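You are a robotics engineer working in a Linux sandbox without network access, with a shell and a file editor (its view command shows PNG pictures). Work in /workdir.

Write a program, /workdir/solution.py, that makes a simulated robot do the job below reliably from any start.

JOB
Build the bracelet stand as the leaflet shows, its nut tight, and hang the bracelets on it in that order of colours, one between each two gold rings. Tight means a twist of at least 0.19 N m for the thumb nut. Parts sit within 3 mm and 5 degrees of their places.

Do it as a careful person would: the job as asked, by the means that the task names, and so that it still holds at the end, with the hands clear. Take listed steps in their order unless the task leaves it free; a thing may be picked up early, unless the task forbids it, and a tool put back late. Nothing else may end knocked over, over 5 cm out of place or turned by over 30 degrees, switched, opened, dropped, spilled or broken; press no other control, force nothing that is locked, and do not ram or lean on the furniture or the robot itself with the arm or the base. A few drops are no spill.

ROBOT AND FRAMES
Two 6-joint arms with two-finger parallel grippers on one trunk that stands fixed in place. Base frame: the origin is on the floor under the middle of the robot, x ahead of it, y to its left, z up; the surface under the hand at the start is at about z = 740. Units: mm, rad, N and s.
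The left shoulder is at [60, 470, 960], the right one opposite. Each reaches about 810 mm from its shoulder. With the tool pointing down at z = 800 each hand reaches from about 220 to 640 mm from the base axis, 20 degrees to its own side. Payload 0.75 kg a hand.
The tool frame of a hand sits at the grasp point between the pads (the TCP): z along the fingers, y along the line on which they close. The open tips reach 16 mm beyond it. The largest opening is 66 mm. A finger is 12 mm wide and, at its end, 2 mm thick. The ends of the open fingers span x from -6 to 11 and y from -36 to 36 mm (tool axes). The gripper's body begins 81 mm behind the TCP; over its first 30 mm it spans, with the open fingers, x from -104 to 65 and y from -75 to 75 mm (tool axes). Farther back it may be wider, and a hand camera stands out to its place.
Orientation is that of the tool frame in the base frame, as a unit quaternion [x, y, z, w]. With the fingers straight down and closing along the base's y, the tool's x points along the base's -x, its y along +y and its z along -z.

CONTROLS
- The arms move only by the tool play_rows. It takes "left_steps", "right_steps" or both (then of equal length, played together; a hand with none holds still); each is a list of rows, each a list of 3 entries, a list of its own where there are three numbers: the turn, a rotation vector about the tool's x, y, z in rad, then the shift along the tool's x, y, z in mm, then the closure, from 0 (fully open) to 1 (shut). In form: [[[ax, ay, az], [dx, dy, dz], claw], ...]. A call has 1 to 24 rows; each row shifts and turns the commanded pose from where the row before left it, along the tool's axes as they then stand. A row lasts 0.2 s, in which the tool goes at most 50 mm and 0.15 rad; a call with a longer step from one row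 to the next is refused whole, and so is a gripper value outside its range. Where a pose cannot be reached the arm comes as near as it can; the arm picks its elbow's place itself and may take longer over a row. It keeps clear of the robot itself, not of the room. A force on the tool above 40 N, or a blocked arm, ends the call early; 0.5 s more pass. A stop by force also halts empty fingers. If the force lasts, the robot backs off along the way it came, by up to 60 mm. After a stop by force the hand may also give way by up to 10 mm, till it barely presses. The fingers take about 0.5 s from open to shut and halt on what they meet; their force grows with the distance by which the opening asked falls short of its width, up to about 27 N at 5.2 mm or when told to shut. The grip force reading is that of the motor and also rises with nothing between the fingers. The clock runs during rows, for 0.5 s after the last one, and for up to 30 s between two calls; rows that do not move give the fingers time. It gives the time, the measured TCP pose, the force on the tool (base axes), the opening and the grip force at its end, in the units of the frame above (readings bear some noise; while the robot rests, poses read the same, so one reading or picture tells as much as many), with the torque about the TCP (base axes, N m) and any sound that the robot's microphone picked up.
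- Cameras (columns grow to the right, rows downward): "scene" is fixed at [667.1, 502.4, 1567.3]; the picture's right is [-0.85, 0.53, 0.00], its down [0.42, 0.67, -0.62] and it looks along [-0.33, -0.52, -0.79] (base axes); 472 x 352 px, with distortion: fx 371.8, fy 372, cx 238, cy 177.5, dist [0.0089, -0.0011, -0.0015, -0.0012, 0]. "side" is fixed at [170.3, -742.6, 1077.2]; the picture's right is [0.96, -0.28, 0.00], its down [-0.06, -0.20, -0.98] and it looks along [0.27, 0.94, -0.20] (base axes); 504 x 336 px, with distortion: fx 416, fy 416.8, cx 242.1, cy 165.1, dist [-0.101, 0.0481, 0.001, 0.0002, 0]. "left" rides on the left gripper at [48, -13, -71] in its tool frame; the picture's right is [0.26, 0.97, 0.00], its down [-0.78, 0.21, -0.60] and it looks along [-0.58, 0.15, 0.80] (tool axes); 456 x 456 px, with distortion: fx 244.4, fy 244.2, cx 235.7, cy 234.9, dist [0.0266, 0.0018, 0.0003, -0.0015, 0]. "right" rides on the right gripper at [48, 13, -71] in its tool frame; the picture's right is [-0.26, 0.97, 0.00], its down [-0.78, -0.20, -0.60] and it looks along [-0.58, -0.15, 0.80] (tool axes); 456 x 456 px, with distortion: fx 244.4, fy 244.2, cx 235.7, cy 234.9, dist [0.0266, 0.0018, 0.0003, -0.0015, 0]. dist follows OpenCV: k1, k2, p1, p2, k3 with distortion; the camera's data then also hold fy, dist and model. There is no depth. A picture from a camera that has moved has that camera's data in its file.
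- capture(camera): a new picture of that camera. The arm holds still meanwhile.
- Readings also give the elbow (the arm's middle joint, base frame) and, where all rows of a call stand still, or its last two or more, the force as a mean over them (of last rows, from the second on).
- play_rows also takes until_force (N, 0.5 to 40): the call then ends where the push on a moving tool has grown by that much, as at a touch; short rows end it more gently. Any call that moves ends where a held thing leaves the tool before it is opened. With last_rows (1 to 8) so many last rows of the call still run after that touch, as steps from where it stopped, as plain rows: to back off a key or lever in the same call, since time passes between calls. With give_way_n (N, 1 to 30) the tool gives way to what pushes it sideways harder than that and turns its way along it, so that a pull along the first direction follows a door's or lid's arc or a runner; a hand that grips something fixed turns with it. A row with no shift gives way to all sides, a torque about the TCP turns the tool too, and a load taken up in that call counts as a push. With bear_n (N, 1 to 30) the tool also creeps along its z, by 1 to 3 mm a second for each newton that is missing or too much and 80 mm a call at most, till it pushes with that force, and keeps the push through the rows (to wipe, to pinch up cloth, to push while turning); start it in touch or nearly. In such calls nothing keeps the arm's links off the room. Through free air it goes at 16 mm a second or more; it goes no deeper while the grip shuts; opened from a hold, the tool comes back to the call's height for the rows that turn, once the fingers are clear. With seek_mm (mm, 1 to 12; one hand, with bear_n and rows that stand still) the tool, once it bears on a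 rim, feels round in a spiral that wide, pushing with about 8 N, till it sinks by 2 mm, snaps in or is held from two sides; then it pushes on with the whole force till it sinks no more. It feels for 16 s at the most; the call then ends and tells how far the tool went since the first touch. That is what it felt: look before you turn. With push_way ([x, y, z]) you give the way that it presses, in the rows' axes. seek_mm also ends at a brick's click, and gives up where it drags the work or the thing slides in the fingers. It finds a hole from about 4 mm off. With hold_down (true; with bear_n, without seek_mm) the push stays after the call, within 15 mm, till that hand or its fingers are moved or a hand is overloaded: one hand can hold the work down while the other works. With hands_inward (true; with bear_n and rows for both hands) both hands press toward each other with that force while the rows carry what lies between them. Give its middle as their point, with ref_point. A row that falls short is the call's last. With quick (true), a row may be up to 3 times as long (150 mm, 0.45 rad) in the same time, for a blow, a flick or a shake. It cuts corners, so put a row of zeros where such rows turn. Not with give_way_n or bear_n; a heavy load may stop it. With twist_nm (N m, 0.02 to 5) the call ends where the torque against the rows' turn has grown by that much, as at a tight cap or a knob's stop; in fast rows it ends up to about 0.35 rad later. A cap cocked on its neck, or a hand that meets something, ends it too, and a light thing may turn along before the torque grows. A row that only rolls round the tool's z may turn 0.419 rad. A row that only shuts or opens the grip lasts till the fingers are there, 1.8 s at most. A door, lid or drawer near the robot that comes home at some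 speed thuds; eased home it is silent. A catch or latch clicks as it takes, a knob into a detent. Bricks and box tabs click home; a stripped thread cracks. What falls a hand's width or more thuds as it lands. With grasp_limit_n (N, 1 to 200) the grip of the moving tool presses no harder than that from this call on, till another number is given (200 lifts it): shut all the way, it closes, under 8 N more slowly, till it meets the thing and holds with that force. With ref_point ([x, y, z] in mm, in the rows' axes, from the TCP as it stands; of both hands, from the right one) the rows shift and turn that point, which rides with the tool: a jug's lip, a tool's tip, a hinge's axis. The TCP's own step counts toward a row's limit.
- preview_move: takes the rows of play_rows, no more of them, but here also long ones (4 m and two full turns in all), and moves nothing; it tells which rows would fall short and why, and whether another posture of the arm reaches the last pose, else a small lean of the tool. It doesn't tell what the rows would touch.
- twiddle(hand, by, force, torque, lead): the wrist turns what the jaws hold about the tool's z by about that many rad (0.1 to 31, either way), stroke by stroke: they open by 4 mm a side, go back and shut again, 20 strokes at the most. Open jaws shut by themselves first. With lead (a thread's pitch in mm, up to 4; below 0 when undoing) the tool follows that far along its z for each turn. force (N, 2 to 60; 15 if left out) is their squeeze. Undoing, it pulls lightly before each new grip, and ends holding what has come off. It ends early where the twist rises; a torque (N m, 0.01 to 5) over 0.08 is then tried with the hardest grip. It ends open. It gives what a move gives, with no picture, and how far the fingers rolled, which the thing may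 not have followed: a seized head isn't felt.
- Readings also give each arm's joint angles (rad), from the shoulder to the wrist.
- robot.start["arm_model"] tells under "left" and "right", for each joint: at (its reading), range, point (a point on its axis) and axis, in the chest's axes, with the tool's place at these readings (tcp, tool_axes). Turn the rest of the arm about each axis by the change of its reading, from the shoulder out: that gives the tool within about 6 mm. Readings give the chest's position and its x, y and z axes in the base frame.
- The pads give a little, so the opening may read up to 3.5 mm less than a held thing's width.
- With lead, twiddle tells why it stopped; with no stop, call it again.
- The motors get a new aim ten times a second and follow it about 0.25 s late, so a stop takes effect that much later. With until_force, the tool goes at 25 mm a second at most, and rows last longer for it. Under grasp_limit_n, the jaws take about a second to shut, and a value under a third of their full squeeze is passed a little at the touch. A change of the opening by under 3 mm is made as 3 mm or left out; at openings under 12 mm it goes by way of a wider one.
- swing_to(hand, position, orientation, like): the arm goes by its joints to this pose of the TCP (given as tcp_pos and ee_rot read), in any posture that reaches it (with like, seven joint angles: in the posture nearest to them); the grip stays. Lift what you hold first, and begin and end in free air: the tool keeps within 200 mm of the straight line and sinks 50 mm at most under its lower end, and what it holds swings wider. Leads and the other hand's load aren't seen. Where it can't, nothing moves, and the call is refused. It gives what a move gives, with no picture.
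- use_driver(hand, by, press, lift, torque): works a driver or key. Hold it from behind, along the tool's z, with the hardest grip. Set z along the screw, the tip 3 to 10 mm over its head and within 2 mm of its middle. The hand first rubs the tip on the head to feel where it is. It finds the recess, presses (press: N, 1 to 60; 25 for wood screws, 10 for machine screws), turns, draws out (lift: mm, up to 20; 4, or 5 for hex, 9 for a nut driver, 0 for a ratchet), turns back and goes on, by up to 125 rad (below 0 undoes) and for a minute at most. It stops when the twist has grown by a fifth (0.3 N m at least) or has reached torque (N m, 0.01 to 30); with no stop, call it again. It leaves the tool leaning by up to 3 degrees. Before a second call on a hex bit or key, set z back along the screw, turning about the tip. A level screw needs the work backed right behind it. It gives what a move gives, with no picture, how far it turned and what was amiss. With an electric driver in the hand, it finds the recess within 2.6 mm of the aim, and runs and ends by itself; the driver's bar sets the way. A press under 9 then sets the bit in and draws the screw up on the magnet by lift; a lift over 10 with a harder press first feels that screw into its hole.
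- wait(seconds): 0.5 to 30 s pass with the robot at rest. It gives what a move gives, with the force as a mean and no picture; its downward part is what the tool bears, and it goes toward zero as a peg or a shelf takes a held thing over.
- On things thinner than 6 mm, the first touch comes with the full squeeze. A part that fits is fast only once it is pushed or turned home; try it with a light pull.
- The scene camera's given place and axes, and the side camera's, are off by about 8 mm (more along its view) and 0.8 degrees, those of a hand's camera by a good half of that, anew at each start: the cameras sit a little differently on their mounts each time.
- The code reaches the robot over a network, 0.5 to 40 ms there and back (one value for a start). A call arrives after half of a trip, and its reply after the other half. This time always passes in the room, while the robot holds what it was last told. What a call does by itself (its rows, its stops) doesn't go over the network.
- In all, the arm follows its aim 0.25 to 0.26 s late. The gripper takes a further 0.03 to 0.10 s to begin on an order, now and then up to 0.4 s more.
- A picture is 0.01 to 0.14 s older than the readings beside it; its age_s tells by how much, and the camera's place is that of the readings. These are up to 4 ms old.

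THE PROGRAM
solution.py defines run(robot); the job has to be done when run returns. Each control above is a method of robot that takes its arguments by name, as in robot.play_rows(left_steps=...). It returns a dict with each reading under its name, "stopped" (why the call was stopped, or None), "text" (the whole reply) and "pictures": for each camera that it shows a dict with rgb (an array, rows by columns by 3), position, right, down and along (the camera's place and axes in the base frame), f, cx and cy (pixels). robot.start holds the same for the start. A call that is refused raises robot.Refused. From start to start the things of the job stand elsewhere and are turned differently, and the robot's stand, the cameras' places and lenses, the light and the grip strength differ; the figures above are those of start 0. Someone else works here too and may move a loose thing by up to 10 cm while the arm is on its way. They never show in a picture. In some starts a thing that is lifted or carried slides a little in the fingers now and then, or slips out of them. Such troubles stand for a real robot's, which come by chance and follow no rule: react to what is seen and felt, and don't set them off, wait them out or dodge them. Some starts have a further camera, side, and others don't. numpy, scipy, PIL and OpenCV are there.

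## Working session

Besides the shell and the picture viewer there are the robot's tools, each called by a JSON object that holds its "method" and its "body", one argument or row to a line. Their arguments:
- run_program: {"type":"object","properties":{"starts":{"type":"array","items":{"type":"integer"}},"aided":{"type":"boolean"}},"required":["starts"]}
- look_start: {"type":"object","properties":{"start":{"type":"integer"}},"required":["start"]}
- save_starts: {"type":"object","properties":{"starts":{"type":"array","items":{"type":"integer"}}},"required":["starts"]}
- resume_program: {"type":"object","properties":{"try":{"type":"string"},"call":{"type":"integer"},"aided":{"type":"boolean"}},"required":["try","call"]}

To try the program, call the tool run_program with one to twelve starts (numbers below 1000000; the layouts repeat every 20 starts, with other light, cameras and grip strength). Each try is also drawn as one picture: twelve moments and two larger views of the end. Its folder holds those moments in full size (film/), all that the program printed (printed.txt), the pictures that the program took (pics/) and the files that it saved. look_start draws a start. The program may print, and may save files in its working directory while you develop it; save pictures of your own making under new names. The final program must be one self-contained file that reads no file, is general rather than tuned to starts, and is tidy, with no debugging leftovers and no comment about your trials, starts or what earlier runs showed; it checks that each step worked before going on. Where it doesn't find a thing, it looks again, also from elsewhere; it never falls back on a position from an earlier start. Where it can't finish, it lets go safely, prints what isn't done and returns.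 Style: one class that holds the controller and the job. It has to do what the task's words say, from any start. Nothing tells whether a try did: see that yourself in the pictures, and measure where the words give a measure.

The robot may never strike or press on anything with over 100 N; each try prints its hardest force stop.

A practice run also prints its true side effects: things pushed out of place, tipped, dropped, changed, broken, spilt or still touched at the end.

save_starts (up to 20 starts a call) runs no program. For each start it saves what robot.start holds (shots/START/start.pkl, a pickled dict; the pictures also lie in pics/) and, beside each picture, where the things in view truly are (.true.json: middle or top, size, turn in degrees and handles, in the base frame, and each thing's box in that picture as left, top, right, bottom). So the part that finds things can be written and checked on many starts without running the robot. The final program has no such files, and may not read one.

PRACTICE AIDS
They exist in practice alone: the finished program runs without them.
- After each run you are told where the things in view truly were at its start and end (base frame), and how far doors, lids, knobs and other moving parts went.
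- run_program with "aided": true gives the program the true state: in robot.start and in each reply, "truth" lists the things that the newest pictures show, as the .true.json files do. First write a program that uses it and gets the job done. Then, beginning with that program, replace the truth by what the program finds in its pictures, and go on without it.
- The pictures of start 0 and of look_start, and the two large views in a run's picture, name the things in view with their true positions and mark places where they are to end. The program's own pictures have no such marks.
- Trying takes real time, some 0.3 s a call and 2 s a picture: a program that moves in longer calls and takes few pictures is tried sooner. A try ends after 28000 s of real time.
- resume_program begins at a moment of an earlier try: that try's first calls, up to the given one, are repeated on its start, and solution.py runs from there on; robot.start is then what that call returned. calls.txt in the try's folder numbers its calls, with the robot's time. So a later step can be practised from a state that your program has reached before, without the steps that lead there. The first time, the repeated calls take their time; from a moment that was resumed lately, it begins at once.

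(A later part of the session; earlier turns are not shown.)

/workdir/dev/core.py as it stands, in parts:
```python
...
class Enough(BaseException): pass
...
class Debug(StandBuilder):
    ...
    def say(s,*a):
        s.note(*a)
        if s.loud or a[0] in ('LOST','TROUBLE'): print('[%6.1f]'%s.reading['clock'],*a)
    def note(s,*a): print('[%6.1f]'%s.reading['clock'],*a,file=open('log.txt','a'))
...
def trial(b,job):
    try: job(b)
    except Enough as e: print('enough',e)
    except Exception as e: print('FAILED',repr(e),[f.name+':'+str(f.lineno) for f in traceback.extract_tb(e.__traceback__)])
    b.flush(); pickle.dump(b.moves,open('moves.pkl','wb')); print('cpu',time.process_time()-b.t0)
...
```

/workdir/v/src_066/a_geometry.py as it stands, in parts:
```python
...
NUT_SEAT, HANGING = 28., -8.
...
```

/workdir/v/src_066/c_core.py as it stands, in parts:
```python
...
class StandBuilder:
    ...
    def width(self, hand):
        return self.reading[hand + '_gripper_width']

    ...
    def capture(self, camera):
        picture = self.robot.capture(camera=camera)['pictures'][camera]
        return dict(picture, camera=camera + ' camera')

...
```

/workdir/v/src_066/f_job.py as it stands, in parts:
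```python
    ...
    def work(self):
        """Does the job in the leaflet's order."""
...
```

{"method": "run_program", "body": {
  "starts": [220,221,222,223,224,225,226,227,228,229,230,231]
}}

```text
start 220: the program ran to its end; ended at 1321 s after 755 calls; force stops 0; side effects: none; picture: runs/066_start220/film.png
truly, at the start (base frame, mm): square post middle [538.0, -175.0, 846.0], turned -90.0 degrees; square sleeve middle [461.0, 324.0, 760.0], turned 131.0 degrees; velvet bar middle [330.0, 35.0, 780.0], turned -90.0 degrees; bead bracelet middle [427.0, 230.0, 792.0], turned -171.0 degrees; bead bracelet middle [427.0, -210.0, 792.0], turned -171.0 degrees; bead bracelet middle [427.0, -110.0, 792.0], turned -171.0 degrees; bead bracelet middle [427.0, 280.0, 792.0], turned -171.0 degrees; bead bracelet middle [427.0, 180.0, 792.0], turned -171.0 degrees; bead bracelet middle [427.0, -160.0, 792.0], turned -171.0 degrees; thumb nut middle [535.0, 260.0, 760.0], turned 90.0 degrees; bracelet board middle [435.0, 35.0, 761.0], turned -90.0 degrees; marble foot middle [495.0, 35.0, 765.0], turned -90.0 degrees; bracelet stand leaflet middle [714.0, -20.0, 873.0], turned -85.0 degrees
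truly, at the end (base frame, mm): square post middle [495.0, 35.0, 850.0], turned -90.0 degrees; square sleeve middle [495.0, 35.0, 786.0], turned 178.0 degrees; velvet bar middle [495.0, 35.0, 913.0], turned -90.0 degrees; bead bracelet middle [495.0, 139.0, 905.0], turned 1.0 degrees; bead bracelet middle [495.0, 106.0, 905.0], turned -180.0 degrees; bead bracelet middle [496.0, 75.0, 905.0], turned -180.0 degrees; bead bracelet middle [495.0, -4.0, 905.0], turned 179.0 degrees; bead bracelet middle [495.0, -36.0, 905.0], turned 179.0 degrees; bead bracelet middle [494.0, -68.0, 905.0], turned -1.0 degrees; thumb nut middle [495.0, 35.0, 941.0], turned 110.0 degrees; oil vial middle [445.0, -645.0, 774.0], turned -90.0 degrees

start 221: the program ran to its end; ended at 1527 s after 895 calls; force stops 0; side effects: none; picture: runs/066_start221/film.png
truly, at the start (base frame, mm): square post middle [638.0, -175.0, 846.0], turned -90.0 degrees; square sleeve middle [370.0, 42.0, 748.0], turned 132.0 degrees; velvet bar middle [430.0, 35.0, 780.0], turned -90.0 degrees; bead bracelet middle [527.0, 230.0, 792.0], turned -178.0 degrees; bead bracelet middle [527.0, -210.0, 792.0], turned -178.0 degrees; bead bracelet middle [527.0, -110.0, 792.0], turned -178.0 degrees; bead bracelet middle [527.0, 280.0, 792.0], turned -178.0 degrees; bead bracelet middle [527.0, 180.0, 792.0], turned -178.0 degrees; bead bracelet middle [527.0, -160.0, 792.0], turned -178.0 degrees; thumb nut middle [631.0, 245.0, 760.0], turned -30.0 degrees; bracelet board middle [535.0, 35.0, 761.0], turned -90.0 degrees; marble foot middle [595.0, 35.0, 765.0], turned -90.0 degrees
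truly, at the end (base frame, mm): square post middle [589.0, 36.0, 850.0], turned -99.0 degrees; square sleeve middle [589.0, 36.0, 786.0], turned 82.0 degrees; velvet bar middle [589.0, 36.0, 913.0], turned -97.0 degrees; bead bracelet middle [602.0, 138.0, 905.0], turned -6.0 degrees; bead bracelet middle [598.0, 107.0, 905.0], turned 173.0 degrees; bead bracelet middle [594.0, 75.0, 905.0], turned 173.0 degrees; bead bracelet middle [585.0, -3.0, 905.0], turned 173.0 degrees; bead bracelet middle [580.0, -35.0, 905.0], turned 172.0 degrees; bead bracelet middle [575.0, -67.0, 905.0], turned -8.0 degrees; thumb nut middle [589.0, 36.0, 941.0], turned 67.0 degrees

start 222: the program ran to its end; ended at 1342 s after 795 calls; force stops 0; side effects: none; picture: runs/066_start222/film.png
truly, at the start (base frame, mm): square post middle [538.0, -175.0, 846.0], turned -90.0 degrees; square sleeve middle [390.0, 336.0, 756.0], turned -38.0 degrees; velvet bar middle [330.0, 35.0, 780.0], turned -90.0 degrees; bead bracelet middle [427.0, 230.0, 792.0], turned -173.0 degrees; bead bracelet middle [427.0, -210.0, 792.0], turned -173.0 degrees; bead bracelet middle [427.0, -110.0, 792.0], turned -173.0 degrees; bead bracelet middle [427.0, 280.0, 792.0], turned -173.0 degrees; bead bracelet middle [427.0, 180.0, 792.0], turned -173.0 degrees; bead bracelet middle [427.0, -160.0, 792.0], turned -173.0 degrees; thumb nut middle [550.0, 249.0, 760.0], turned 124.0 degrees; bracelet board middle [435.0, 35.0, 761.0], turned -90.0 degrees; marble foot middle [495.0, 35.0, 765.0], turned -90.0 degrees
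truly, at the end (base frame, mm): square post middle [495.0, 35.0, 850.0], turned -91.0 degrees; square sleeve middle [495.0, 35.0, 786.0], turned -91.0 degrees; velvet bar middle [495.0, 35.0, 913.0], turned -91.0 degrees; bead bracelet middle [496.0, 138.0, 905.0], turned 0.0 degrees; bead bracelet middle [497.0, 107.0, 905.0], turned 180.0 degrees; bead bracelet middle [496.0, 74.0, 905.0], turned 180.0 degrees; bead bracelet middle [494.0, -4.0, 905.0], turned 179.0 degrees; bead bracelet middle [493.0, -36.0, 905.0], turned 178.0 degrees; bead bracelet middle [493.0, -68.0, 905.0], turned -1.0 degrees; thumb nut middle [495.0, 35.0, 941.0], turned -175.0 degrees; oil vial middle [445.0, -645.0, 774.0], turned -90.0 degrees

start 223: the program ran to its end; ended at 1272 s after 710 calls; force stops 0; side effects: none; picture: runs/066_start223/film.png
truly, at the start (base frame, mm): square post middle [538.0, -175.0, 846.0], turned -90.0 degrees; square sleeve middle [521.0, 312.0, 760.0], turned 178.0 degrees; velvet bar middle [330.0, 35.0, 780.0], turned -90.0 degrees; bead bracelet middle [427.0, 230.0, 792.0], turned -172.0 degrees; bead bracelet middle [427.0, -210.0, 792.0], turned -172.0 degrees; bead bracelet middle [427.0, -110.0, 792.0], turned -172.0 degrees; bead bracelet middle [427.0, 280.0, 792.0], turned -172.0 degrees; bead bracelet middle [427.0, 180.0, 792.0], turned -172.0 degrees; bead bracelet middle [427.0, -160.0, 792.0], turned -172.0 degrees; thumb nut middle [535.0, 260.0, 760.0], turned 90.0 degrees; bracelet board middle [435.0, 35.0, 761.0], turned -90.0 degrees; marble foot middle [495.0, 35.0, 765.0], turned -90.0 degrees; bracelet stand leaflet middle [712.0, -48.0, 873.0], turned -84.0 degrees
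truly, at the end (base frame, mm): square post middle [495.0, 35.0, 850.0], turned -91.0 degrees; square sleeve middle [495.0, 35.0, 786.0], turned -91.0 degrees; velvet bar middle [495.0, 36.0, 913.0], turned -91.0 degrees; bead bracelet middle [496.0, 138.0, 905.0], turned 0.0 degrees; bead bracelet middle [496.0, 107.0, 905.0], turned 180.0 degrees; bead bracelet middle [495.0, 75.0, 905.0], turned -180.0 degrees; bead bracelet middle [494.0, -3.0, 905.0], turned 178.0 degrees; bead bracelet middle [494.0, -36.0, 905.0], turned 178.0 degrees; bead bracelet middle [493.0, -68.0, 905.0], turned -2.0 degrees; thumb nut middle [495.0, 35.0, 941.0], turned 133.0 degrees

start 224: the program ran to its end; ended at 1342 s after 755 calls; force stops 0; side effects: none; picture: runs/066_start224/film.png
truly, at the start (base frame, mm): square post middle [538.0, -175.0, 846.0], turned -90.0 degrees; square sleeve middle [600.0, 329.0, 748.0], turned -50.0 degrees; velvet bar middle [330.0, 35.0, 780.0], turned -90.0 degrees; bead bracelet middle [427.0, 230.0, 792.0], turned -178.0 degrees; bead bracelet middle [427.0, -210.0, 792.0], turned -178.0 degrees; bead bracelet middle [427.0, -110.0, 792.0], turned -178.0 degrees; bead bracelet middle [427.0, 280.0, 792.0], turned -178.0 degrees; bead bracelet middle [427.0, 180.0, 792.0], turned -178.0 degrees; bead bracelet middle [427.0, -160.0, 792.0], turned -178.0 degrees; thumb nut middle [527.0, 241.0, 760.0], turned -166.0 degrees; bracelet board middle [435.0, 35.0, 761.0], turned -90.0 degrees; marble foot middle [495.0, 35.0, 765.0], turned -90.0 degrees
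truly, at the end (base frame, mm): square post middle [495.0, 35.0, 850.0], turned -90.0 degrees; square sleeve middle [495.0, 35.0, 786.0], turned -91.0 degrees; velvet bar middle [495.0, 35.0, 913.0], turned -90.0 degrees; bead bracelet middle [495.0, 139.0, 905.0], turned 1.0 degrees; bead bracelet middle [494.0, 107.0, 905.0], turned -179.0 degrees; bead bracelet middle [495.0, 73.0, 905.0], turned -180.0 degrees; bead bracelet middle [495.0, -4.0, 905.0], turned 179.0 degrees; bead bracelet middle [495.0, -35.0, 905.0], turned 180.0 degrees; bead bracelet middle [494.0, -68.0, 905.0], turned -1.0 degrees; thumb nut middle [495.0, 35.0, 941.0], turned -110.0 degrees

start 225: the program ran to its end; ended at 1317 s after 781 calls; force stops 0; side effects: none; picture: runs/066_start225/film.png
truly, at the start (base frame, mm): square post middle [638.0, -175.0, 846.0], turned -90.0 degrees; square sleeve middle [564.0, 356.0, 748.0], turned 64.0 degrees; velvet bar middle [430.0, 35.0, 780.0], turned -90.0 degrees; bead bracelet middle [527.0, 230.0, 792.0], turned -178.0 degrees; bead bracelet middle [527.0, -210.0, 792.0], turned -178.0 degrees; bead bracelet middle [527.0, -110.0, 792.0], turned -178.0 degrees; bead bracelet middle [527.0, 280.0, 792.0], turned -178.0 degrees; bead bracelet middle [527.0, 180.0, 792.0], turned -178.0 degrees; bead bracelet middle [527.0, -160.0, 792.0], turned -178.0 degrees; thumb nut middle [635.0, 260.0, 760.0], turned 90.0 degrees; bracelet board middle [535.0, 35.0, 761.0], turned -90.0 degrees; marble foot middle [595.0, 35.0, 765.0], turned -90.0 degrees
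truly, at the end (base frame, mm): square post middle [595.0, 35.0, 850.0], turned -91.0 degrees; square sleeve middle [595.0, 35.0, 786.0], turned 88.0 degrees; velvet bar middle [595.0, 35.0, 913.0], turned -90.0 degrees; bead bracelet middle [595.0, 139.0, 905.0], turned 1.0 degrees; bead bracelet middle [596.0, 106.0, 905.0], turned -179.0 degrees; bead bracelet middle [595.0, 74.0, 905.0], turned -179.0 degrees; bead bracelet middle [595.0, -4.0, 905.0], turned 179.0 degrees; bead bracelet middle [594.0, -36.0, 905.0], turned 179.0 degrees; bead bracelet middle [594.0, -68.0, 905.0], turned 0.0 degrees; thumb nut middle [595.0, 35.0, 941.0], turned 137.0 degrees

start 226: the program ran to its end; ended at 1163 s after 684 calls; force stops 0; side effects: none; picture: runs/066_start226/film.png
truly, at the start (base frame, mm): square post middle [538.0, -125.0, 846.0], turned -90.0 degrees; square sleeve middle [586.0, -31.0, 755.0], turned -93.0 degrees; velvet bar middle [330.0, 85.0, 780.0], turned -90.0 degrees; bead bracelet middle [427.0, 280.0, 792.0], turned 179.0 degrees; bead bracelet middle [427.0, -160.0, 792.0], turned 179.0 degrees; bead bracelet middle [427.0, -60.0, 792.0], turned 179.0 degrees; bead bracelet middle [427.0, 330.0, 792.0], turned 179.0 degrees; bead bracelet middle [427.0, 230.0, 792.0], turned 179.0 degrees; bead bracelet middle [427.0, -110.0, 792.0], turned 179.0 degrees; thumb nut middle [535.0, 310.0, 760.0], turned 90.0 degrees; bracelet board middle [435.0, 85.0, 761.0], turned -90.0 degrees; marble foot middle [495.0, 85.0, 765.0], turned -90.0 degrees; bracelet stand leaflet middle [719.0, 97.0, 873.0], turned -90.0 degrees
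truly, at the end (base frame, mm): square post middle [495.0, 85.0, 850.0], turned 0.0 degrees; square sleeve middle [495.0, 85.0, 786.0], turned -91.0 degrees; velvet bar middle [495.0, 85.0, 913.0], turned -90.0 degrees; bead bracelet middle [495.0, 188.0, 905.0], turned 1.0 degrees; bead bracelet middle [495.0, 156.0, 905.0], turned 180.0 degrees; bead bracelet middle [495.0, 124.0, 905.0], turned 1.0 degrees; bead bracelet middle [494.0, 46.0, 905.0], turned -1.0 degrees; bead bracelet middle [494.0, 14.0, 905.0], turned -1.0 degrees; bead bracelet middle [494.0, -19.0, 905.0], turned -2.0 degrees; thumb nut middle [495.0, 85.0, 941.0], turned 134.0 degrees; oil vial middle [445.0, -595.0, 774.0], turned -90.0 degrees; bracelet board middle [435.0, 85.0, 761.0], turned -90.0 degrees; polish bottle middle [545.0, -560.0, 781.0], turned -90.0 degrees; marble foot middle [495.0, 85.0, 765.0], turned -90.0 degrees

start 227: the program ran to its end; ended at 1376 s after 844 calls; force stops 0; side effects: none; picture: runs/066_start227/film.png
truly, at the start (base frame, mm): square post middle [588.0, -125.0, 846.0], turned -90.0 degrees; square sleeve middle [634.0, 311.0, 756.0], turned -90.0 degrees; velvet bar middle [380.0, 85.0, 780.0], turned -90.0 degrees; bead bracelet middle [477.0, 280.0, 792.0], turned -173.0 degrees; bead bracelet middle [477.0, -160.0, 792.0], turned -173.0 degrees; bead bracelet middle [477.0, -60.0, 792.0], turned -173.0 degrees; bead bracelet middle [477.0, 330.0, 792.0], turned -173.0 degrees; bead bracelet middle [477.0, 230.0, 792.0], turned -173.0 degrees; bead bracelet middle [477.0, -110.0, 792.0], turned -173.0 degrees; thumb nut middle [578.0, 330.0, 760.0], turned 36.0 degrees; bracelet board middle [485.0, 85.0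, 761.0], turned -90.0 degrees; marble foot middle [545.0, 85.0, 765.0], turned -90.0 degrees
truly, at the end (base frame, mm): square post middle [545.0, 85.0, 850.0], turned -91.0 degrees; square sleeve middle [545.0, 85.0, 786.0], turned 179.0 degrees; velvet bar middle [545.0, 85.0, 913.0], turned -89.0 degrees; bead bracelet middle [542.0, 188.0, 905.0], turned 1.0 degrees; bead bracelet middle [544.0, 156.0, 905.0], turned -178.0 degrees; bead bracelet middle [544.0, 123.0, 905.0], turned 2.0 degrees; bead bracelet middle [546.0, 48.0, 905.0], turned -179.0 degrees; bead bracelet middle [546.0, 14.0, 905.0], turned -179.0 degrees; bead bracelet middle [547.0, -19.0, 905.0], turned -2.0 degrees; thumb nut middle [545.0, 85.0, 941.0], turned 73.0 degrees; oil vial middle [495.0, -595.0, 774.0], turned -90.0 degrees; bracelet board middle [485.0, 85.0, 761.0], turned -90.0 degrees

start 228: the program ran to its end; ended at 1454 s after 815 calls; force stops 0; side effects: none; picture: runs/066_start228/film.png
truly, at the start (base frame, mm): square post middle [538.0, -175.0, 846.0], turned -90.0 degrees; square sleeve middle [576.0, 343.0, 754.0], turned 151.0 degrees; velvet bar middle [330.0, 35.0, 780.0], turned -90.0 degrees; bead bracelet middle [427.0, 230.0, 792.0], turned -174.0 degrees; bead bracelet middle [427.0, -210.0, 792.0], turned -174.0 degrees; bead bracelet middle [427.0, -110.0, 792.0], turned -174.0 degrees; bead bracelet middle [427.0, 280.0, 792.0], turned -174.0 degrees; bead bracelet middle [427.0, 180.0, 792.0], turned -174.0 degrees; bead bracelet middle [427.0, -160.0, 792.0], turned -174.0 degrees; thumb nut middle [535.0, 260.0, 760.0], turned 90.0 degrees; bracelet board middle [435.0, 35.0, 761.0], turned -90.0 degrees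; marble foot middle [495.0, 35.0, 765.0], turned -90.0 degrees; bracelet stand leaflet middle [731.0, 43.0, 873.0], turned -95.0 degrees
truly, at the end (base frame, mm): square post middle [495.0, 35.0, 850.0], turned -89.0 degrees; square sleeve middle [495.0, 35.0, 786.0], turned -1.0 degrees; velvet bar middle [495.0, 35.0, 913.0], turned -91.0 degrees; bead bracelet middle [497.0, 140.0, 905.0], turned 0.0 degrees; bead bracelet middle [496.0, 107.0, 905.0], turned -180.0 degrees; bead bracelet middle [496.0, 74.0, 905.0], turned 180.0 degrees; bead bracelet middle [495.0, -3.0, 905.0], turned 178.0 degrees; bead bracelet middle [494.0, -36.0, 905.0], turned 178.0 degrees; bead bracelet middle [494.0, -68.0, 905.0], turned -1.0 degrees; thumb nut middle [495.0, 35.0, 941.0], turned 130.0 degrees; oil vial middle [445.0, -645.0, 774.0], turned -90.0 degrees
Mishap: the nut has slipped out of the fingers.

start 229: the program ran to its end; ended at 1367 s after 780 calls; force stops 0; side effects: none; picture: runs/066_start229/film.png
truly, at the start (base frame, mm): square post middle [588.0, -175.0, 846.0], turned -90.0 degrees; square sleeve middle [463.0, 138.0, 760.0], turned 78.0 degrees; velvet bar middle [380.0, 35.0, 780.0], turned -90.0 degrees; bead bracelet middle [477.0, 230.0, 792.0], turned -175.0 degrees; bead bracelet middle [477.0, -210.0, 792.0], turned -175.0 degrees; bead bracelet middle [477.0, -110.0, 792.0], turned -175.0 degrees; bead bracelet middle [477.0, 280.0, 792.0], turned -175.0 degrees; bead bracelet middle [477.0, 180.0, 792.0], turned -175.0 degrees; bead bracelet middle [477.0, -160.0, 792.0], turned -175.0 degrees; thumb nut middle [572.0, 267.0, 760.0], turned -85.0 degrees; bracelet board middle [485.0, 35.0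, 761.0], turned -90.0 degrees; marble foot middle [545.0, 35.0, 765.0], turned -90.0 degrees
truly, at the end (base frame, mm): square post middle [545.0, 35.0, 850.0], turned -89.0 degrees; square sleeve middle [545.0, 35.0, 786.0], turned -91.0 degrees; velvet bar middle [545.0, 35.0, 913.0], turned -90.0 degrees; bead bracelet middle [544.0, 139.0, 905.0], turned 2.0 degrees; bead bracelet middle [544.0, 106.0, 905.0], turned -178.0 degrees; bead bracelet middle [545.0, 74.0, 905.0], turned -179.0 degrees; bead bracelet middle [546.0, -4.0, 905.0], turned 180.0 degrees; bead bracelet middle [545.0, -36.0, 905.0], turned 180.0 degrees; bead bracelet middle [546.0, -69.0, 905.0], turned 0.0 degrees; thumb nut middle [545.0, 35.0, 941.0], turned -26.0 degrees

start 230: the program ran to its end; ended at 1296 s after 749 calls; force stops 0; side effects: none; picture: runs/066_start230/film.png
truly, at the start (base frame, mm): square post middle [538.0, -175.0, 846.0], turned -90.0 degrees; square sleeve middle [523.0, -130.0, 760.0], turned -167.0 degrees; velvet bar middle [330.0, 35.0, 780.0], turned -90.0 degrees; bead bracelet middle [427.0, 230.0, 792.0], turned -90.0 degrees; bead bracelet middle [427.0, -210.0, 792.0], turned -91.0 degrees; bead bracelet middle [427.0, -110.0, 792.0], turned -91.0 degrees; bead bracelet middle [427.0, 280.0, 792.0], turned -90.0 degrees; bead bracelet middle [427.0, 180.0, 792.0], turned -90.0 degrees; bead bracelet middle [427.0, -160.0, 792.0], turned -91.0 degrees; thumb nut middle [543.0, 244.0, 760.0], turned 48.0 degrees; bracelet board middle [435.0, 35.0, 761.0], turned -90.0 degrees; marble foot middle [495.0, 35.0, 765.0], turned -90.0 degrees
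truly, at the end (base frame, mm): square post middle [495.0, 35.0, 850.0], turned -91.0 degrees; square sleeve middle [495.0, 35.0, 786.0], turned 179.0 degrees; velvet bar middle [495.0, 35.0, 913.0], turned -89.0 degrees; bead bracelet middle [494.0, 140.0, 905.0], turned 2.0 degrees; bead bracelet middle [493.0, 106.0, 905.0], turned -178.0 degrees; bead bracelet middle [494.0, 74.0, 905.0], turned -179.0 degrees; bead bracelet middle [495.0, -3.0, 905.0], turned 180.0 degrees; bead bracelet middle [495.0, -36.0, 905.0], turned -180.0 degrees; bead bracelet middle [496.0, -68.0, 905.0], turned 0.0 degrees; thumb nut middle [495.0, 35.0, 941.0], turned 91.0 degrees

start 231: the program ran to its end; ended at 1347 s after 760 calls; force stops 0; side effects: none; picture: runs/066_start231/film.png
truly, at the start (base frame, mm): square post middle [538.0, -175.0, 846.0], turned -90.0 degrees; square sleeve middle [427.0, 324.0, 760.0], turned -13.0 degrees; velvet bar middle [330.0, 35.0, 780.0], turned -90.0 degrees; bead bracelet middle [427.0, 230.0, 792.0], turned -171.0 degrees; bead bracelet middle [427.0, -210.0, 792.0], turned -171.0 degrees; bead bracelet middle [427.0, -110.0, 792.0], turned -171.0 degrees; bead bracelet middle [427.0, 280.0, 792.0], turned -171.0 degrees; bead bracelet middle [427.0, 180.0, 792.0], turned -171.0 degrees; bead bracelet middle [427.0, -160.0, 792.0], turned -171.0 degrees; thumb nut middle [546.0, 260.0, 760.0], turned -81.0 degrees; bracelet board middle [435.0, 35.0, 761.0], turned -90.0 degrees; marble foot middle [495.0, 35.0, 765.0], turned -90.0 degrees; bracelet stand leaflet middle [732.0, 117.0, 873.0], turned -84.0 degrees
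truly, at the end (base frame, mm): square post middle [495.0, 35.0, 850.0], turned -91.0 degrees; square sleeve middle [495.0, 35.0, 786.0], turned 89.0 degrees; velvet bar middle [495.0, 35.0, 913.0], turned -91.0 degrees; bead bracelet middle [496.0, 138.0, 905.0], turned 0.0 degrees; bead bracelet middle [496.0, 107.0, 905.0], turned -180.0 degrees; bead bracelet middle [495.0, 74.0, 905.0], turned 180.0 degrees; bead bracelet middle [494.0, -3.0, 905.0], turned 178.0 degrees; bead bracelet middle [494.0, -37.0, 905.0], turned 178.0 degrees; bead bracelet middle [493.0, -69.0, 905.0], turned -3.0 degrees; thumb nut middle [495.0, 35.0, 941.0], turned -54.0 degrees
```

```bash
cd /workdir; du -sh runs; cat runs/066_start221/printed.txt | head; grep -n "twist\|torque" runs/066_start221/calls.txt | cut -c1-220 | head -60; head -3 runs/066_start221/calls.txt | cut -c1-300
```

```text
2.4G	runs
1 0.0 s capture
2 0.3 s capture
3 0.5 s capture
```

View /workdir/runs/066_start221/film.png

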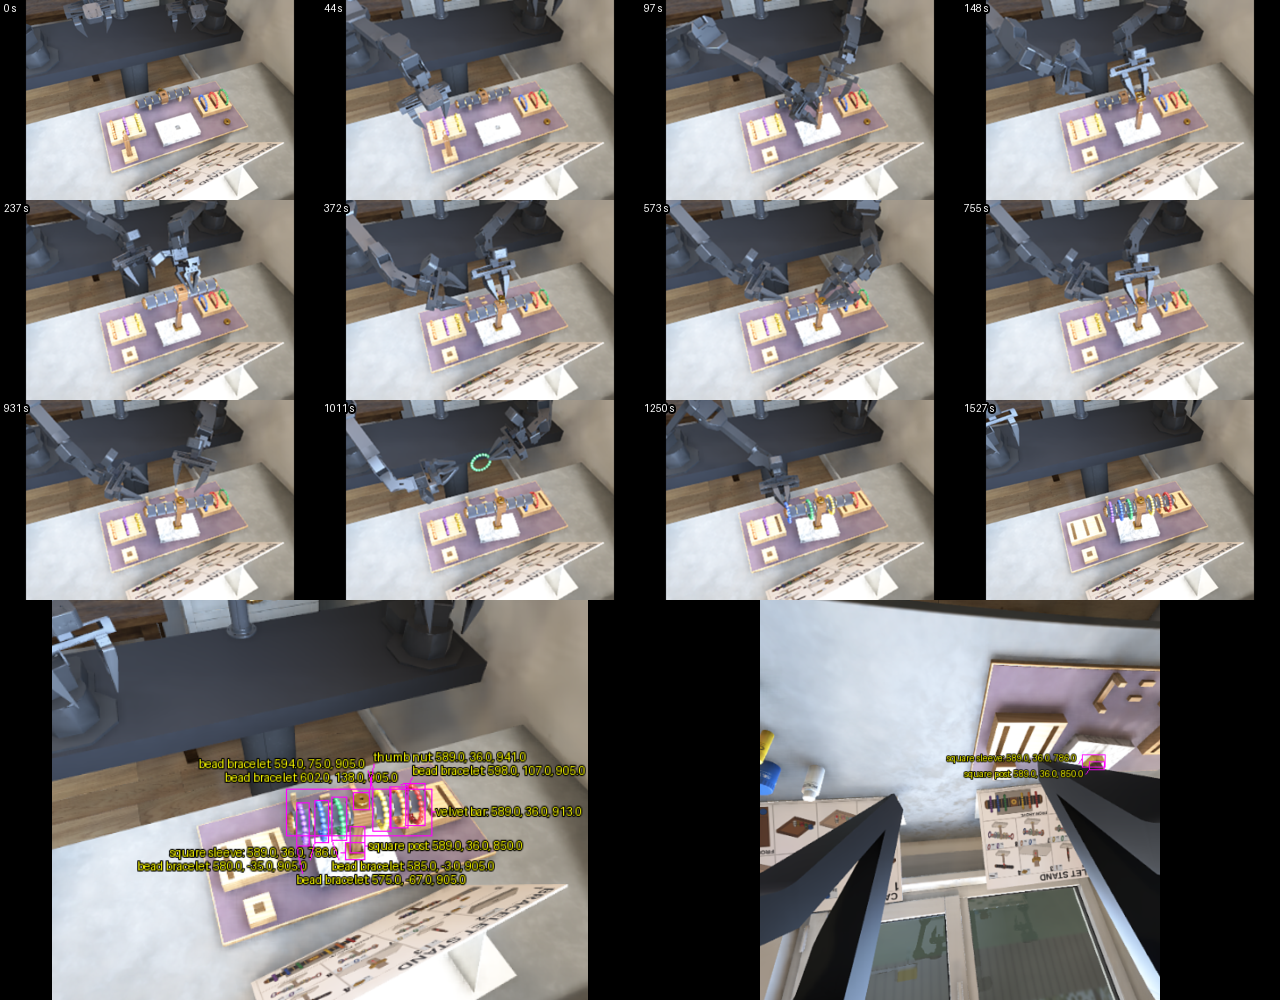

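```bash
cd /workdir && awk '$2>690 && $2<960' runs/066_start221/calls.txt | cut -c1-100 | awk '{printf "%s:%s:%s ", $1,$2,substr($4,1,1)} END{print ""}' | fold -w 220; ls runs/066_start221 | head; ls runs/066_start221/film; ls dev
```

```text
420:695.5:p 421:696.4:p 422:697.7:p 423:702.9:p 424:702.9:c 425:703.0:c 426:704.7:p 427:704.7:c 428:706.3:p 429:706.4:c 430:708.2:p 431:709.5:p 432:716.0:p 433:717.1:p 434:718.5:p 435:723.0:p 436:723.0:c 437:723.1:c 438:
724.7:p 439:724.7:c 440:726.4:p 441:726.4:c 442:727.8:p 443:734.9:p 444:737.1:p 445:741.0:p 446:741.0:c 447:741.2:c 448:742.6:p 449:748.9:p 450:751.1:p 451:755.0:p 452:755.0:c 453:755.2:c 454:756.8:p 455:756.8:c 456:758.
2:p 457:758.3:c 458:759.7:p 459:761.0:p 460:768.5:p 461:770.3:p 462:774.2:p 463:774.2:c 464:774.4:c 465:775.8:p 466:775.8:c 467:777.2:p 468:784.4:p 469:786.5:p 470:790.5:p 471:790.5:c 472:790.6:c 473:792.1:p 474:792.1:c 
475:793.7:p 476:793.8:c 477:795.2:p 478:796.5:p 479:800.1:p 480:801.5:p 481:803.4:p 482:803.4:c 483:803.5:c 484:805.3:p 485:805.3:c 486:806.9:p 487:806.9:c 488:808.5:p 489:809.9:p 490:817.0:p 491:818.7:p 492:822.7:p 493:
822.7:c 494:822.8:c 495:824.2:p 496:833.0:p 497:834.7:p 498:838.6:p 499:838.7:c 500:838.8:c 501:840.2:p 502:845.7:p 503:847.9:p 504:851.8:p 505:851.8:c 506:852.0:c 507:853.4:p 508:860.2:p 509:861.9:p 510:865.8:p 511:865.
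8:c 512:866.0:c 513:867.7:p 514:867.7:c 515:869.1:p 516:869.1:c 517:870.8:p 518:872.1:p 519:878.1:p 520:879.9:p 521:883.8:p 522:883.8:c 523:884.0:c 524:885.6:p 525:885.6:c 526:887.3:p 527:887.3:c 528:888.8:p 529:895.5:p 
530:897.3:p 531:901.2:p 532:901.2:c 533:901.4:c 534:903.0:p 535:903.0:c 536:904.4:p 537:910.4:p 538:911.9:p 539:915.8:p 540:915.8:c 541:916.0:c 542:917.7:p 543:917.7:c 544:919.3:p 545:919.4:c 546:920.8:p 547:925.3:p 548:
926.6:p 549:929.3:p 550:930.6:p 551:934.1:p 552:937.9:p 553:937.9:c 554:938.0:c 555:944.9:p 556:946.2:p 557:949.9:p 558:949.9:c 559:950.0:c 560:952.3:p 561:952.3:c 562:952.4:c 563:954.6:p 564:954.6:c 565:955.0:c 566:955.
0:c 567:956.5:p 568:956.5:c 569:956.6:c 570:957.1:c 571:958.4:p 572:958.4:c 573:958.6:c 
calls.txt
film
film.png
pics
printed.txt
solution.py
00_0s.png
01_44s.png
02_97s.png
03_148s.png
04_237s.png
05_372s.png
06_573s.png
07_755s.png
08_931s.png
09_1011s.png
10_1250s.png
11_1527s.png
at3.pkl
b.sh
bev.py
carry.py
core.py
debug.py
drops.py
dry.py
dsum.py
e1.py
e2.py
e3.py
e4.py
ed.py
f1.py
f2.py
f3.py
fg.py
fg2.py
fg3.py
final.py
fit0.py
fv.py
g1.py
g2.py
g3.py
g4.py
gl.py
gs.py
hunt.py
kin.py
lagfit.py
lg.sh
me.py
mont.py
oor.py
pk.py
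pk2.py
pm.py
prep.py
pv.py
rounds.py
rp.py
t1.py
t10.py
t11.py
t12.py
t13.py
t14.py
t15.py
t16.py
t17.py
t18.py
t19.py
t2.py
t3.py
t4.py
t5.py
t6.py
t7.py
t8.py
t9.py
vis0.py
x2.py
x_all.py
x_br.py
x_cap.py
x_clumsy.py
x_drop.py
x_full.py
x_go.py
x_nut.py
x_post.py
x_prev.py
x_r.py
x_res.py
x_sl.py
x_st.py
x_sv.py
x_tq.py
xlib.py
zones.py
zoom.py
```

```bash
cd /workdir && cat dev/x_full.py; echo ------; cat dev/x_tq.py; echo ------; cat dev/x_nut.py; echo -----; cat dev/b.sh; echo -----; cat dev/debug.py; cat dev/lg.sh
```

```text
def run(robot): trial(Debug(robot),lambda b:b.work())
------
def run(robot):
    b=resume(robot,'/workdir/runs/049_start66/nut.mark')
    def job(b):
        hand='left'; b.set_opening(hand,44)
        def tool(): return pose(b.where('nut')[:3,3])@pinching((0,0,4),-41,6)@pose((0,0,7))
        print(stretch(hand,tool()))
        b.travel(hand,pose(b.where('nut')[:3,3])@pinching((0,0,30),-41,14))
        b.look(hand,'nut'); b.move(hand,tool(),step=4); b.close_in(hand,'nut',tool)
        def roll(n,d,c):
            out=[]
            for k in range(n):
                r=b.reading=b.robot.play_rows(left_steps=[[[0,0,d*DEG],[0,0,0],c]]*2); M=np.array(r['left_moment'])@b.read_pose(hand)[:3,2]; out.append('%.2f'%M)
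            b.capture(hand); print(d,c,' '.join(out),r['left_finger_force'],r['left_gripper_width'],b.T())
        roll(4,-2,.33); roll(4,2,.33)
        b.set_opening(hand,0)
        for k in range(8): roll(5,-.4,1)
        for k in range(10): roll(5,.4,1)
    trial(b,job)
------
def run(robot): trial(resume_snap(robot,'/workdir/runs/024_start3/p215.pkl','/workdir/runs/023_start3/stroke1.mark',415),nut)
def nut(b):
    h='left'; o='right'
    def T():
        t=b.truth; return 'true',t['thumb nut']['centre'],(t['thumb nut']['yaw']-t['square post']['yaw'])%360,t['square post']['yaw'],t['marble foot']['yaw'],'F',b.reading['left_force'],b.reading['left_moment'],b.reading['left_finger_force']
    for tw,depth,pitch,a0,a1 in ((.05,5,50,15,-95),(.1,5,50,15,-95),(.15,5,50,15,-95),(.2,5,50,15,-60),(.25,5,50,15,-40),(5,5,50,-50,-95),(5,8,62,15,-30),(5,3,40,0,-45),(5,5,50,15,-30)):
        def tool(a):
            return pose(b.where('nut')[:3,3])@pinching((0,0,2.5),a,pitch)@pose((0,0,depth))
        if b.posture(h,tool(a0)) is None or b.posture(h,tool(a1)) is None: continue
        now=np.arctan2(*b.where(h)[1::-1,2])/DEG
        b.trace(h,[tool(now+(a0-now)*s) for s in b.eased(14)])
        b.watch('bar','post','nut')
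        for _ in range(3):
            b.move(h,tool(a0),step=3); b.look(h,'bar','post','nut')
            if norm(between(b.where(h),tool(a0))[:3])<1.5: break
        b.set_opening(h,0); b.shake_up(h)
        try: b.trace(h,[tool(a0+(a1-a0)*s) for s in b.eased((a0-a1)/7)],free=False,twist_nm=tw)
        except Mishap as e: pass
        b.look(h,'bar','post','nut',slack=1); b.say(tw,depth,pitch,round(np.arctan2(*b.where(h)[1::-1,2])/DEG),b.width(h),b.P('nut','left')[:3],*T())
        b.set_opening(h,44); b.shake_up(h)
-----
#!/bin/sh
# b.sh experiment.py : builds solution.py from the sources, the debug class and an experiment
cd /workdir
cat src/a_*.py src/b_*.py src/c_*.py $(ls src/[d-y]_*.py 2>/dev/null) dev/debug.py > dev/core.py
[ -n "$1" ] && cat dev/core.py dev/$1 > solution.py
exit 0
-----

# ---- development only
import zlib, pickle, time, traceback, os
T0=time.time()
np.set_printoptions(linewidth=200,suppress=True,precision=1)
def overlay(b,picture,fits):
    im=picture['rgb'].copy(); im=cv2.resize(im,None,fx=2,fy=2,interpolation=cv2.INTER_CUBIC); y=14
    for name,fit in fits:
        if name!='fingers' and name in b.shapes:
            at=b.relative(name,picture['camera'])[0]
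            P=b.visible_contour(picture,name,at)[0]
            for u in project(picture,apply(at,P))*2+.5: cv2.circle(im,(int(round(u[0])),int(round(u[1]))),1,(0,255,0) if fit and fit.share>.42 else (255,0,0),-1)
        if fit: cv2.putText(im,'%s %.2f n%d s%.0f'%(name,fit.share,fit.count,getattr(fit,'surprise',0)),(4,y),0,.55,(255,255,0),1); y+=18
    return im
class Enough(BaseException): pass
class Counted:
    def __init__(s,robot): s.r=robot; s.start=robot.start; s.calls=0; s.Refused=robot.Refused
    def __getattr__(s,n):
        def f(**k):
            s.calls+=1; return getattr(s.r,n)(**k)
        return f
def resume(robot,path):
    st=pickle.load(open(os.path.dirname(path)+'/start.pkl','rb')); d=pickle.loads(zlib.decompress(open(path,'rb').read())); b=object.__new__(Debug); b.__dict__.update(d)
    b.shapes={n:SHAPES[n] for n in d['names']}; b.fits=[]; b.pic=None; b.moves=[]; b.t0=time.process_time()
    b.robot=Counted(robot); b.robot.start=st; b.robot.calls=d['calls']
    print('resumed at',d['calls'],b.reading['clock'],robot.start.get('clock')); return b
class Debug(StandBuilder):
    loud=False; cap=3500; real=9000
    def mark(s,name):
        s.flush(); s.calls=s.robot.calls; s.say('MARK',name,'call',s.calls); open(name+'.mark','wb').write(zlib.compress(s.state()))
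        if not os.path.exists('start.pkl'): pickle.dump(s.robot.start,open('start.pkl','wb'))
    def __init__(s,robot):
        if hasattr(robot,'Refused'): robot=Counted(robot)
        s.n=0; s.fits=[]; s.pic=None; s.truth={}; s.moves=[]; s.t0=time.process_time(); s.keep=True
        super().__init__(robot)
        for o in robot.start.get('truth',[]): s.truth[o['name']]=o
    def say(s,*a):
        s.note(*a)
        if s.loud or a[0] in ('LOST','TROUBLE'): print('[%6.1f]'%s.reading['clock'],*a)
    def note(s,*a): print('[%6.1f]'%s.reading['clock'],*a,file=open('log.txt','a'))
    def note_fit(s,picture,name,fit): s.fits.append((name,fit))
    def state(s): return pickle.dumps({k:v for k,v in s.__dict__.items() if k not in('robot','fits','pic','moves','shapes','reading','picture')}|{'troubles':[],'names':list(s.shapes),'reading':{k:v for k,v in s.reading.items() if k!='pictures'}})
    def flush(s):
        if s.pic is not None:
            cv2.imwrite('o%03d.jpg'%s.n,overlay(s,s.pic,s.fits)[...,::-1],[cv2.IMWRITE_JPEG_QUALITY,60])
            s.note('  pic',s.n,s.pic['camera'][:5],' '.join('%s:%.2f/%d/%.0f,%.0f'%(n,f.share,f.count,getattr(f,'surprise',0),getattr(f,'surprise2',0)) for n,f in s.fits if f))
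        s.pic=None; s.fits=[]
    def capture(s,camera):
        if s.reading['clock']>s.cap or time.time()-T0>s.real: raise Enough('cap')
        s.flush(); r=s.robot.capture(camera=camera); s.n+=1
        s.pic=dict(r['pictures'][camera],camera=camera+' camera'); s.truths=r.get('truth') or []
        for o in s.truths: s.truth[o['name']]=o
        if s.keep: pickle.dump((dict(s.pic,rgb=cv2.imencode('.jpg',s.pic['rgb'],[cv2.IMWRITE_JPEG_QUALITY,97,cv2.IMWRITE_JPEG_SAMPLING_FACTOR,cv2.IMWRITE_JPEG_SAMPLING_FACTOR_444])[1]),zlib.compress(s.state(),1),s.truths),open('p%03d.pkl'%s.n,'wb'))
        return s.pic
    def look(s,hand,*a,**k):
        r=super().look(hand,*a,**k); s.flush(); return r
    def play(s,hand,rows,**o):
        s.flush()
        try: super().play(hand,rows,**o)
        finally:
            t=s.reading['text']
            for line in t.split('\n'):
                if not line.startswith(('left_','right_','clock','chest','stops so far','left joints allow','right joints allow')): s.say('  TEXT',line)
    def follow(s,hand,path,**o):
        g=path[-1]-s.joint_error(hand,path[-1]); super().follow(hand,path,**o); q=s.read_joints(hand); e=q-g; d=chain(hand,q)[0][:3,3]-chain(hand,q-e)[0][:3,3]
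        s.moves.append((hand,q,e,o)); s.note('  move',hand[0],len(path),s.where(hand)[:3,3].round(),'e',(e*1000).round(),d,'F',s.reading[hand+'_force']); return e
    def learn_lag(s,hand,q,way,error,distance):
        pickle.dump((hand,q,way,error,distance,s.lag_at(hand,q,way)),open('lags.pkl','ab')); super().learn_lag(hand,q,way,error,distance)
    def P(s,n,base): return np.round(between(np.eye(4),s.relative(n,base)[0])/[1,1,1,DEG,DEG,DEG],2).tolist()
    def skew(s,n):
        a=s.relative(n,'bar')[0][:3,1]; a=a*np.sign(a[1]); return [round(float(-a[0]/DEG),1),round(float(a[2]/DEG),1)]
    def T(s,n=None):
        T=s.reading.get('truth') or getattr(s,'truths',[])
        if not T: return ''
        if n:
            o=min((o for o in T if o['name']=='bead bracelet'),key=lambda o:norm(o['centre']-s.where(n)[:3,3]),default={}); return 'true',o.get('centre'),o.get('yaw'),o.get('tilt'),s.truth.get('velvet bar',{}).get('yaw')
        return 'true',[s.truth.get(n,{}).get('yaw') for n in('thumb nut','velvet bar','square post','marble foot')]
    def cheat(s):
        B=np.array(s.truth['bracelet board']['centre']); s.add('board',pose((B[0],B[1],752)),spread((3,3,1),(.1,.1,.5)),None,SHAPES['board'])
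        for n,p in ON_BOARD.items(): s.add(n,pose(p),spread((1,1,.2),(.3,.3,1)),'board',SHAPES[n])
        for n,t in (('sleeve','square sleeve'),('nut','thumb nut')):
            o=s.truth[t]; s.add(n,inverse(s.where('board'))@pose(o['centre'],turn(0,0,o['yaw']*DEG)),spread((2,2,.5),(1,1,3)),'board',SHAPES[n])
        for n,y in zip(('blue','red','green','yellow','purple','orange'),SLOTS): s.add(n,y,spread((1.5,1,1),(3,8,2)),'board',SHAPES[n])
    def doubt(s,n,base): r=s.relative(n,base)[1]; return r@s.covariance@r.T
    def show(s,*names,base='board'):
        for n in names: s.say(n,'in',base,np.round(between(np.eye(4),s.relative(n,base)[0])/[1,1,1,DEG,DEG,DEG],2).tolist(),'sd',np.round(np.sqrt(np.diag(s.doubt(n,base)))/[1,1,1,DEG,DEG,DEG],2).tolist())
def restore(path,cls=None):
    pic,state,truth=pickle.load(open(path,'rb')); pic['rgb']=cv2.imdecode(pic['rgb'],1); d=pickle.loads(zlib.decompress(state)); b=object.__new__(cls or Debug); b.__dict__.update(d)
    b.shapes={n:SHAPES[n] for n in d['names']}; b.fits=[]; b.pic=None; b.truths=truth
    return b,pic

def begin(robot):
    b=Debug(robot)
    for h in HANDS: b.find_fingers(dict(robot.start['pictures'][h],camera=h+' camera'))
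    b.capture('scene'); b.pic=None
    b.cheat(); return b
def trial(b,job):
    try: job(b)
    except Enough as e: print('enough',e)
    except Exception as e: print('FAILED',repr(e),[f.name+':'+str(f.lineno) for f in traceback.extract_tb(e.__traceback__)])
    b.flush(); pickle.dump(b.moves,open('moves.pkl','wb')); print('cpu',time.process_time()-b.t0)
def survey(b):
    B=b.where('board')
    for h in HANDS: b.look(h)
    for h in HANDS:
        b.view(h,apply(B,[(20,100*SIDE[h],20)]),-35*SIDE[h],55,290)
        b.view(h,apply(B,[(60,30*SIDE[h],20)]),-45*SIDE[h],35,220)
        b.park(h)
def resume_snap(robot,path):
    calls=int([l for l in open(os.path.dirname(path)+'/calls.txt') if 'capture' in l][int(path[-7:-4])-1].split()[0])
    b,pic=restore(path); b.moves=[]; b.t0=time.process_time(); b.robot=Counted(robot); b.robot.start=pickle.load(open(os.path.dirname(path)+'/start.pkl','rb')); b.robot.calls=calls
    print('resumed at',calls,b.reading['clock'],robot.start.get('clock')); return b
#!/bin/sh
grep -v -e '  move' -e '  pic' /workdir/runs/$1/log.txt | cut -c1-${2:-150}
```

```bash
cd /workdir && for d in runs/064* runs/065*; do echo "$d $(grep -c ' stroke ' $d/log.txt) $(grep ' stroke ' $d/log.txt | awk '{for(i=1;i<=NF;i++) if($i=="stroke" && $(i+2)>0) printf "%s/%s ", substr($(i+1),1,1), $(i+5)}')  $(grep ' FOOT ' $d/log.txt | cut -c1-70)"; done
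```

```text
runs/064_start101 32 F/0.29 F/0.29 F/0.29 F/0.29 F/0.29 F/0.29 F/0.29 T/0.29 F/0.29 F/0.29 F/0.29 F/0.29 T/0.29   [1157.0] FOOT [60.62, -0.29, 26.29, 0.09, 0.07, 0.28]
runs/064_start17 22 F/-0.02 F/-0.02 T/-0.02 T/-0.02   [ 902.9] FOOT [60.42, -0.08, 26.0, 0.03, -0.02, -0.02]
[ 912.4] FOOT [60.41, -0.11, 26.01, 0.03, -0.01, -0.02]
[1389.1] FOOT [60.32, -0.04, 26.03, 0.04, -0.03, -0.03]
[1398.3] FOOT [60.32, -0.05, 26.03, 0.04, -0.03, -0.03]
runs/064_start41 26 F/-0.08 F/-0.08 F/-0.08 F/-0.09 F/-0.09 T/-0.09 T/-0.09   [1033.0] FOOT [60.01, -0.32, 26.15, 0.0, -0.07, -0.05]
[1045.3] FOOT [62.97, -0.51, 26.16, -0.0, -0.07, -0.98]
runs/064_start56 38 F/-0.14 F/-0.14 F/-0.14 T/-0.14 F/-0.15 F/-0.15 F/-0.15 F/-0.15 F/-0.15 F/-0.15 F/-0.15 F/-0.15 F/-0.15 F/-0.15 F/-0.15 T/-0.15   [ 977.9] FOOT [60.02, 0.18, 26.22, -0.06, -0.28, -0.16]
[ 991.9] FOOT [59.99, 0.15, 26.23, -0.05, -0.28, -0.16]
[1007.4] FOOT [59.98, 0.14, 26.24, -0.05, -0.27, -0.16]
runs/064_start65 30 F/-0.01 F/-0.01 F/-0.01 F/-0.01 F/-0.01 F/-0.01 F/-0.01 T/-0.01 T/-0.01   [ 834.9] FOOT [60.24, -0.07, 26.2, 0.06, -0.03, -0.01]
runs/064_start91 23 F/-0.1 T/-0.1 F/-0.1 F/-0.1 T/-0.1   [ 776.0] FOOT [60.61, -0.2, 26.16, -0.01, -0.07, -0.1]
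[ 790.3] FOOT [60.6, -0.2, 26.18, -0.02, -0.06, -0.11]
runs/064_start92 24 F/-0.03 F/-0.03 F/-0.03 F/-0.03 T/-0.03 T/-0.03   [ 868.7] FOOT [60.23, -0.13, 26.13, -0.0, -0.1, -0.03]
[ 877.3] FOOT [60.23, -0.13, 26.14, -0.0, -0.1, -0.04]
runs/064_start96 30 F/-0.24 F/-0.25 F/-0.25 F/-0.26 F/-0.26 F/-0.26 F/-0.26 F/-0.27 T/-0.28 T/-0.29   [ 955.6] FOOT [60.04, -0.41, 26.01, -0.09, 0.04, -0.42]
[ 973.5] FOOT [59.9, -0.27, 26.02, -0.09, 0.04, -0.56]
[ 984.8] FOOT [59.81, -0.17, 26.03, -0.1, 0.04, -0.67]
runs/065_start200 22 F/0.04 F/0.04 F/0.04 T/0.04 T/0.04   [ 707.6] FOOT [60.11, -0.14, 26.0, 0.03, 0.05, -0.03] 1.17 [-0.54, 0.1
runs/065_start201 26 F/0.17 F/0.17 T/0.17 F/0.17 T/0.16   [ 860.6] FOOT [59.71, -0.48, 26.25, 0.03, -0.02, -1.12] 0.88 [-0.25, -
runs/065_start202 30 F/-0.08 F/-0.08 F/-0.08 T/-0.08 F/-0.08 F/-0.08 F/-0.08 F/-0.08 F/-0.08 F/-0.08 F/-0.08 T/-0.08   [ 908.0] FOOT [60.03, -0.02, 26.06, 0.01, -0.0, -0.3] 0.42 [-0.43, -0.
runs/065_start203 31 F/0.05 F/0.05 T/0.05 F/0.05 F/0.05 F/0.05 F/0.05 F/0.05 F/0.05 F/0.05 F/0.05 F/0.05 T/0.05   [ 856.2] FOOT [59.72, -0.07, 26.16, 0.02, -0.09, -0.45] 0.98 [-0.14, -
runs/065_start204 21 F/-0.06 T/-0.06 T/-0.06   [ 776.1] FOOT [60.1, -0.03, 26.12, -0.0, -0.07, -0.06] 0.61 [-0.43, -0
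runs/065_start205 28 F/-0.01 F/-0.01 F/-0.01 F/-0.01 T/-0.01 F/-0.01 T/-0.01   [ 790.6] FOOT [59.88, -0.02, 26.18, 0.03, -0.03, -0.07] 0.15 [-0.1, 0.
runs/065_start206 21 F/0.03 T/0.03 T/0.03   [ 836.3] FOOT [60.03, 0.38, 26.08, -0.02, 0.14, -0.06] 1.35 [-0.84, -0
runs/065_start207 22 F/-0.05 F/-0.05 F/-0.05 T/-0.05 T/-0.05   [ 835.8] FOOT [59.34, 0.66, 26.33, 0.01, -0.02, -0.11] 0.86 [-0.3, -0.
runs/065_start208 21 F/0.02 T/0.02 T/0.02   [ 856.1] FOOT [59.9, 0.06, 26.2, -0.02, 0.13, -0.15] 0.6 [-0.61, 0.33,
runs/065_start209 26 F/0.01 F/0.01 T/0.01 F/0.01 F/0.01 F/0.01 F/0.01 T/0.0   [ 864.4] FOOT [59.9, -0.13, 26.18, 0.02, -0.02, -0.24] 0.54 [-0.57, -0
runs/065_start210 25 F/-0.03 T/-0.03 F/-0.03 F/-0.03 F/-0.03 T/-0.03   [ 873.8] FOOT [60.05, 0.05, 26.11, 0.0, 0.05, -0.09] 0.41 [-0.43, 0.11
runs/065_start216 29 F/-0.03 F/-0.03 F/-0.03 F/-0.03 F/-0.03 T/-0.03 F/-0.03 T/-0.04   [1225.5] FOOT [59.91, 0.16, 26.16, -0.05, 0.04, -0.68] 1.19 [-0.23, 0.
```

```bash
cd /workdir && rm -rf runs/066*/pics && cat > dev/x_tight.py <<'EOF'
class Tight(Debug):
    def stroke(s,hand,first,last,pitch):
        r=super().stroke(hand,first,last,pitch)
        if s.value['nut'][2,3]<NUT_SEAT+1.2:
            T={o['name']:o for o in s.robot.capture(camera='scene')['truth']}
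            s.say('TRUE',hand,first,last,pitch,r,[(n.split()[1],T[n]['centre'],T[n]['yaw']) for n in('thumb nut','velvet bar','square post','marble foot') if n in T])
        return r
    def grip_nut(s,hand,*a):
        super().grip_nut(hand,*a); s.note('  grip',s.reading[hand+'_finger_force'],s.width(hand))
    def hang(s,name): raise Enough('nut done')
def run(robot): trial(Tight(robot),lambda b:b.work())
EOF
sh dev/b.sh x_tight.py; du -sh runs
```

```text
1.2G	runs
```

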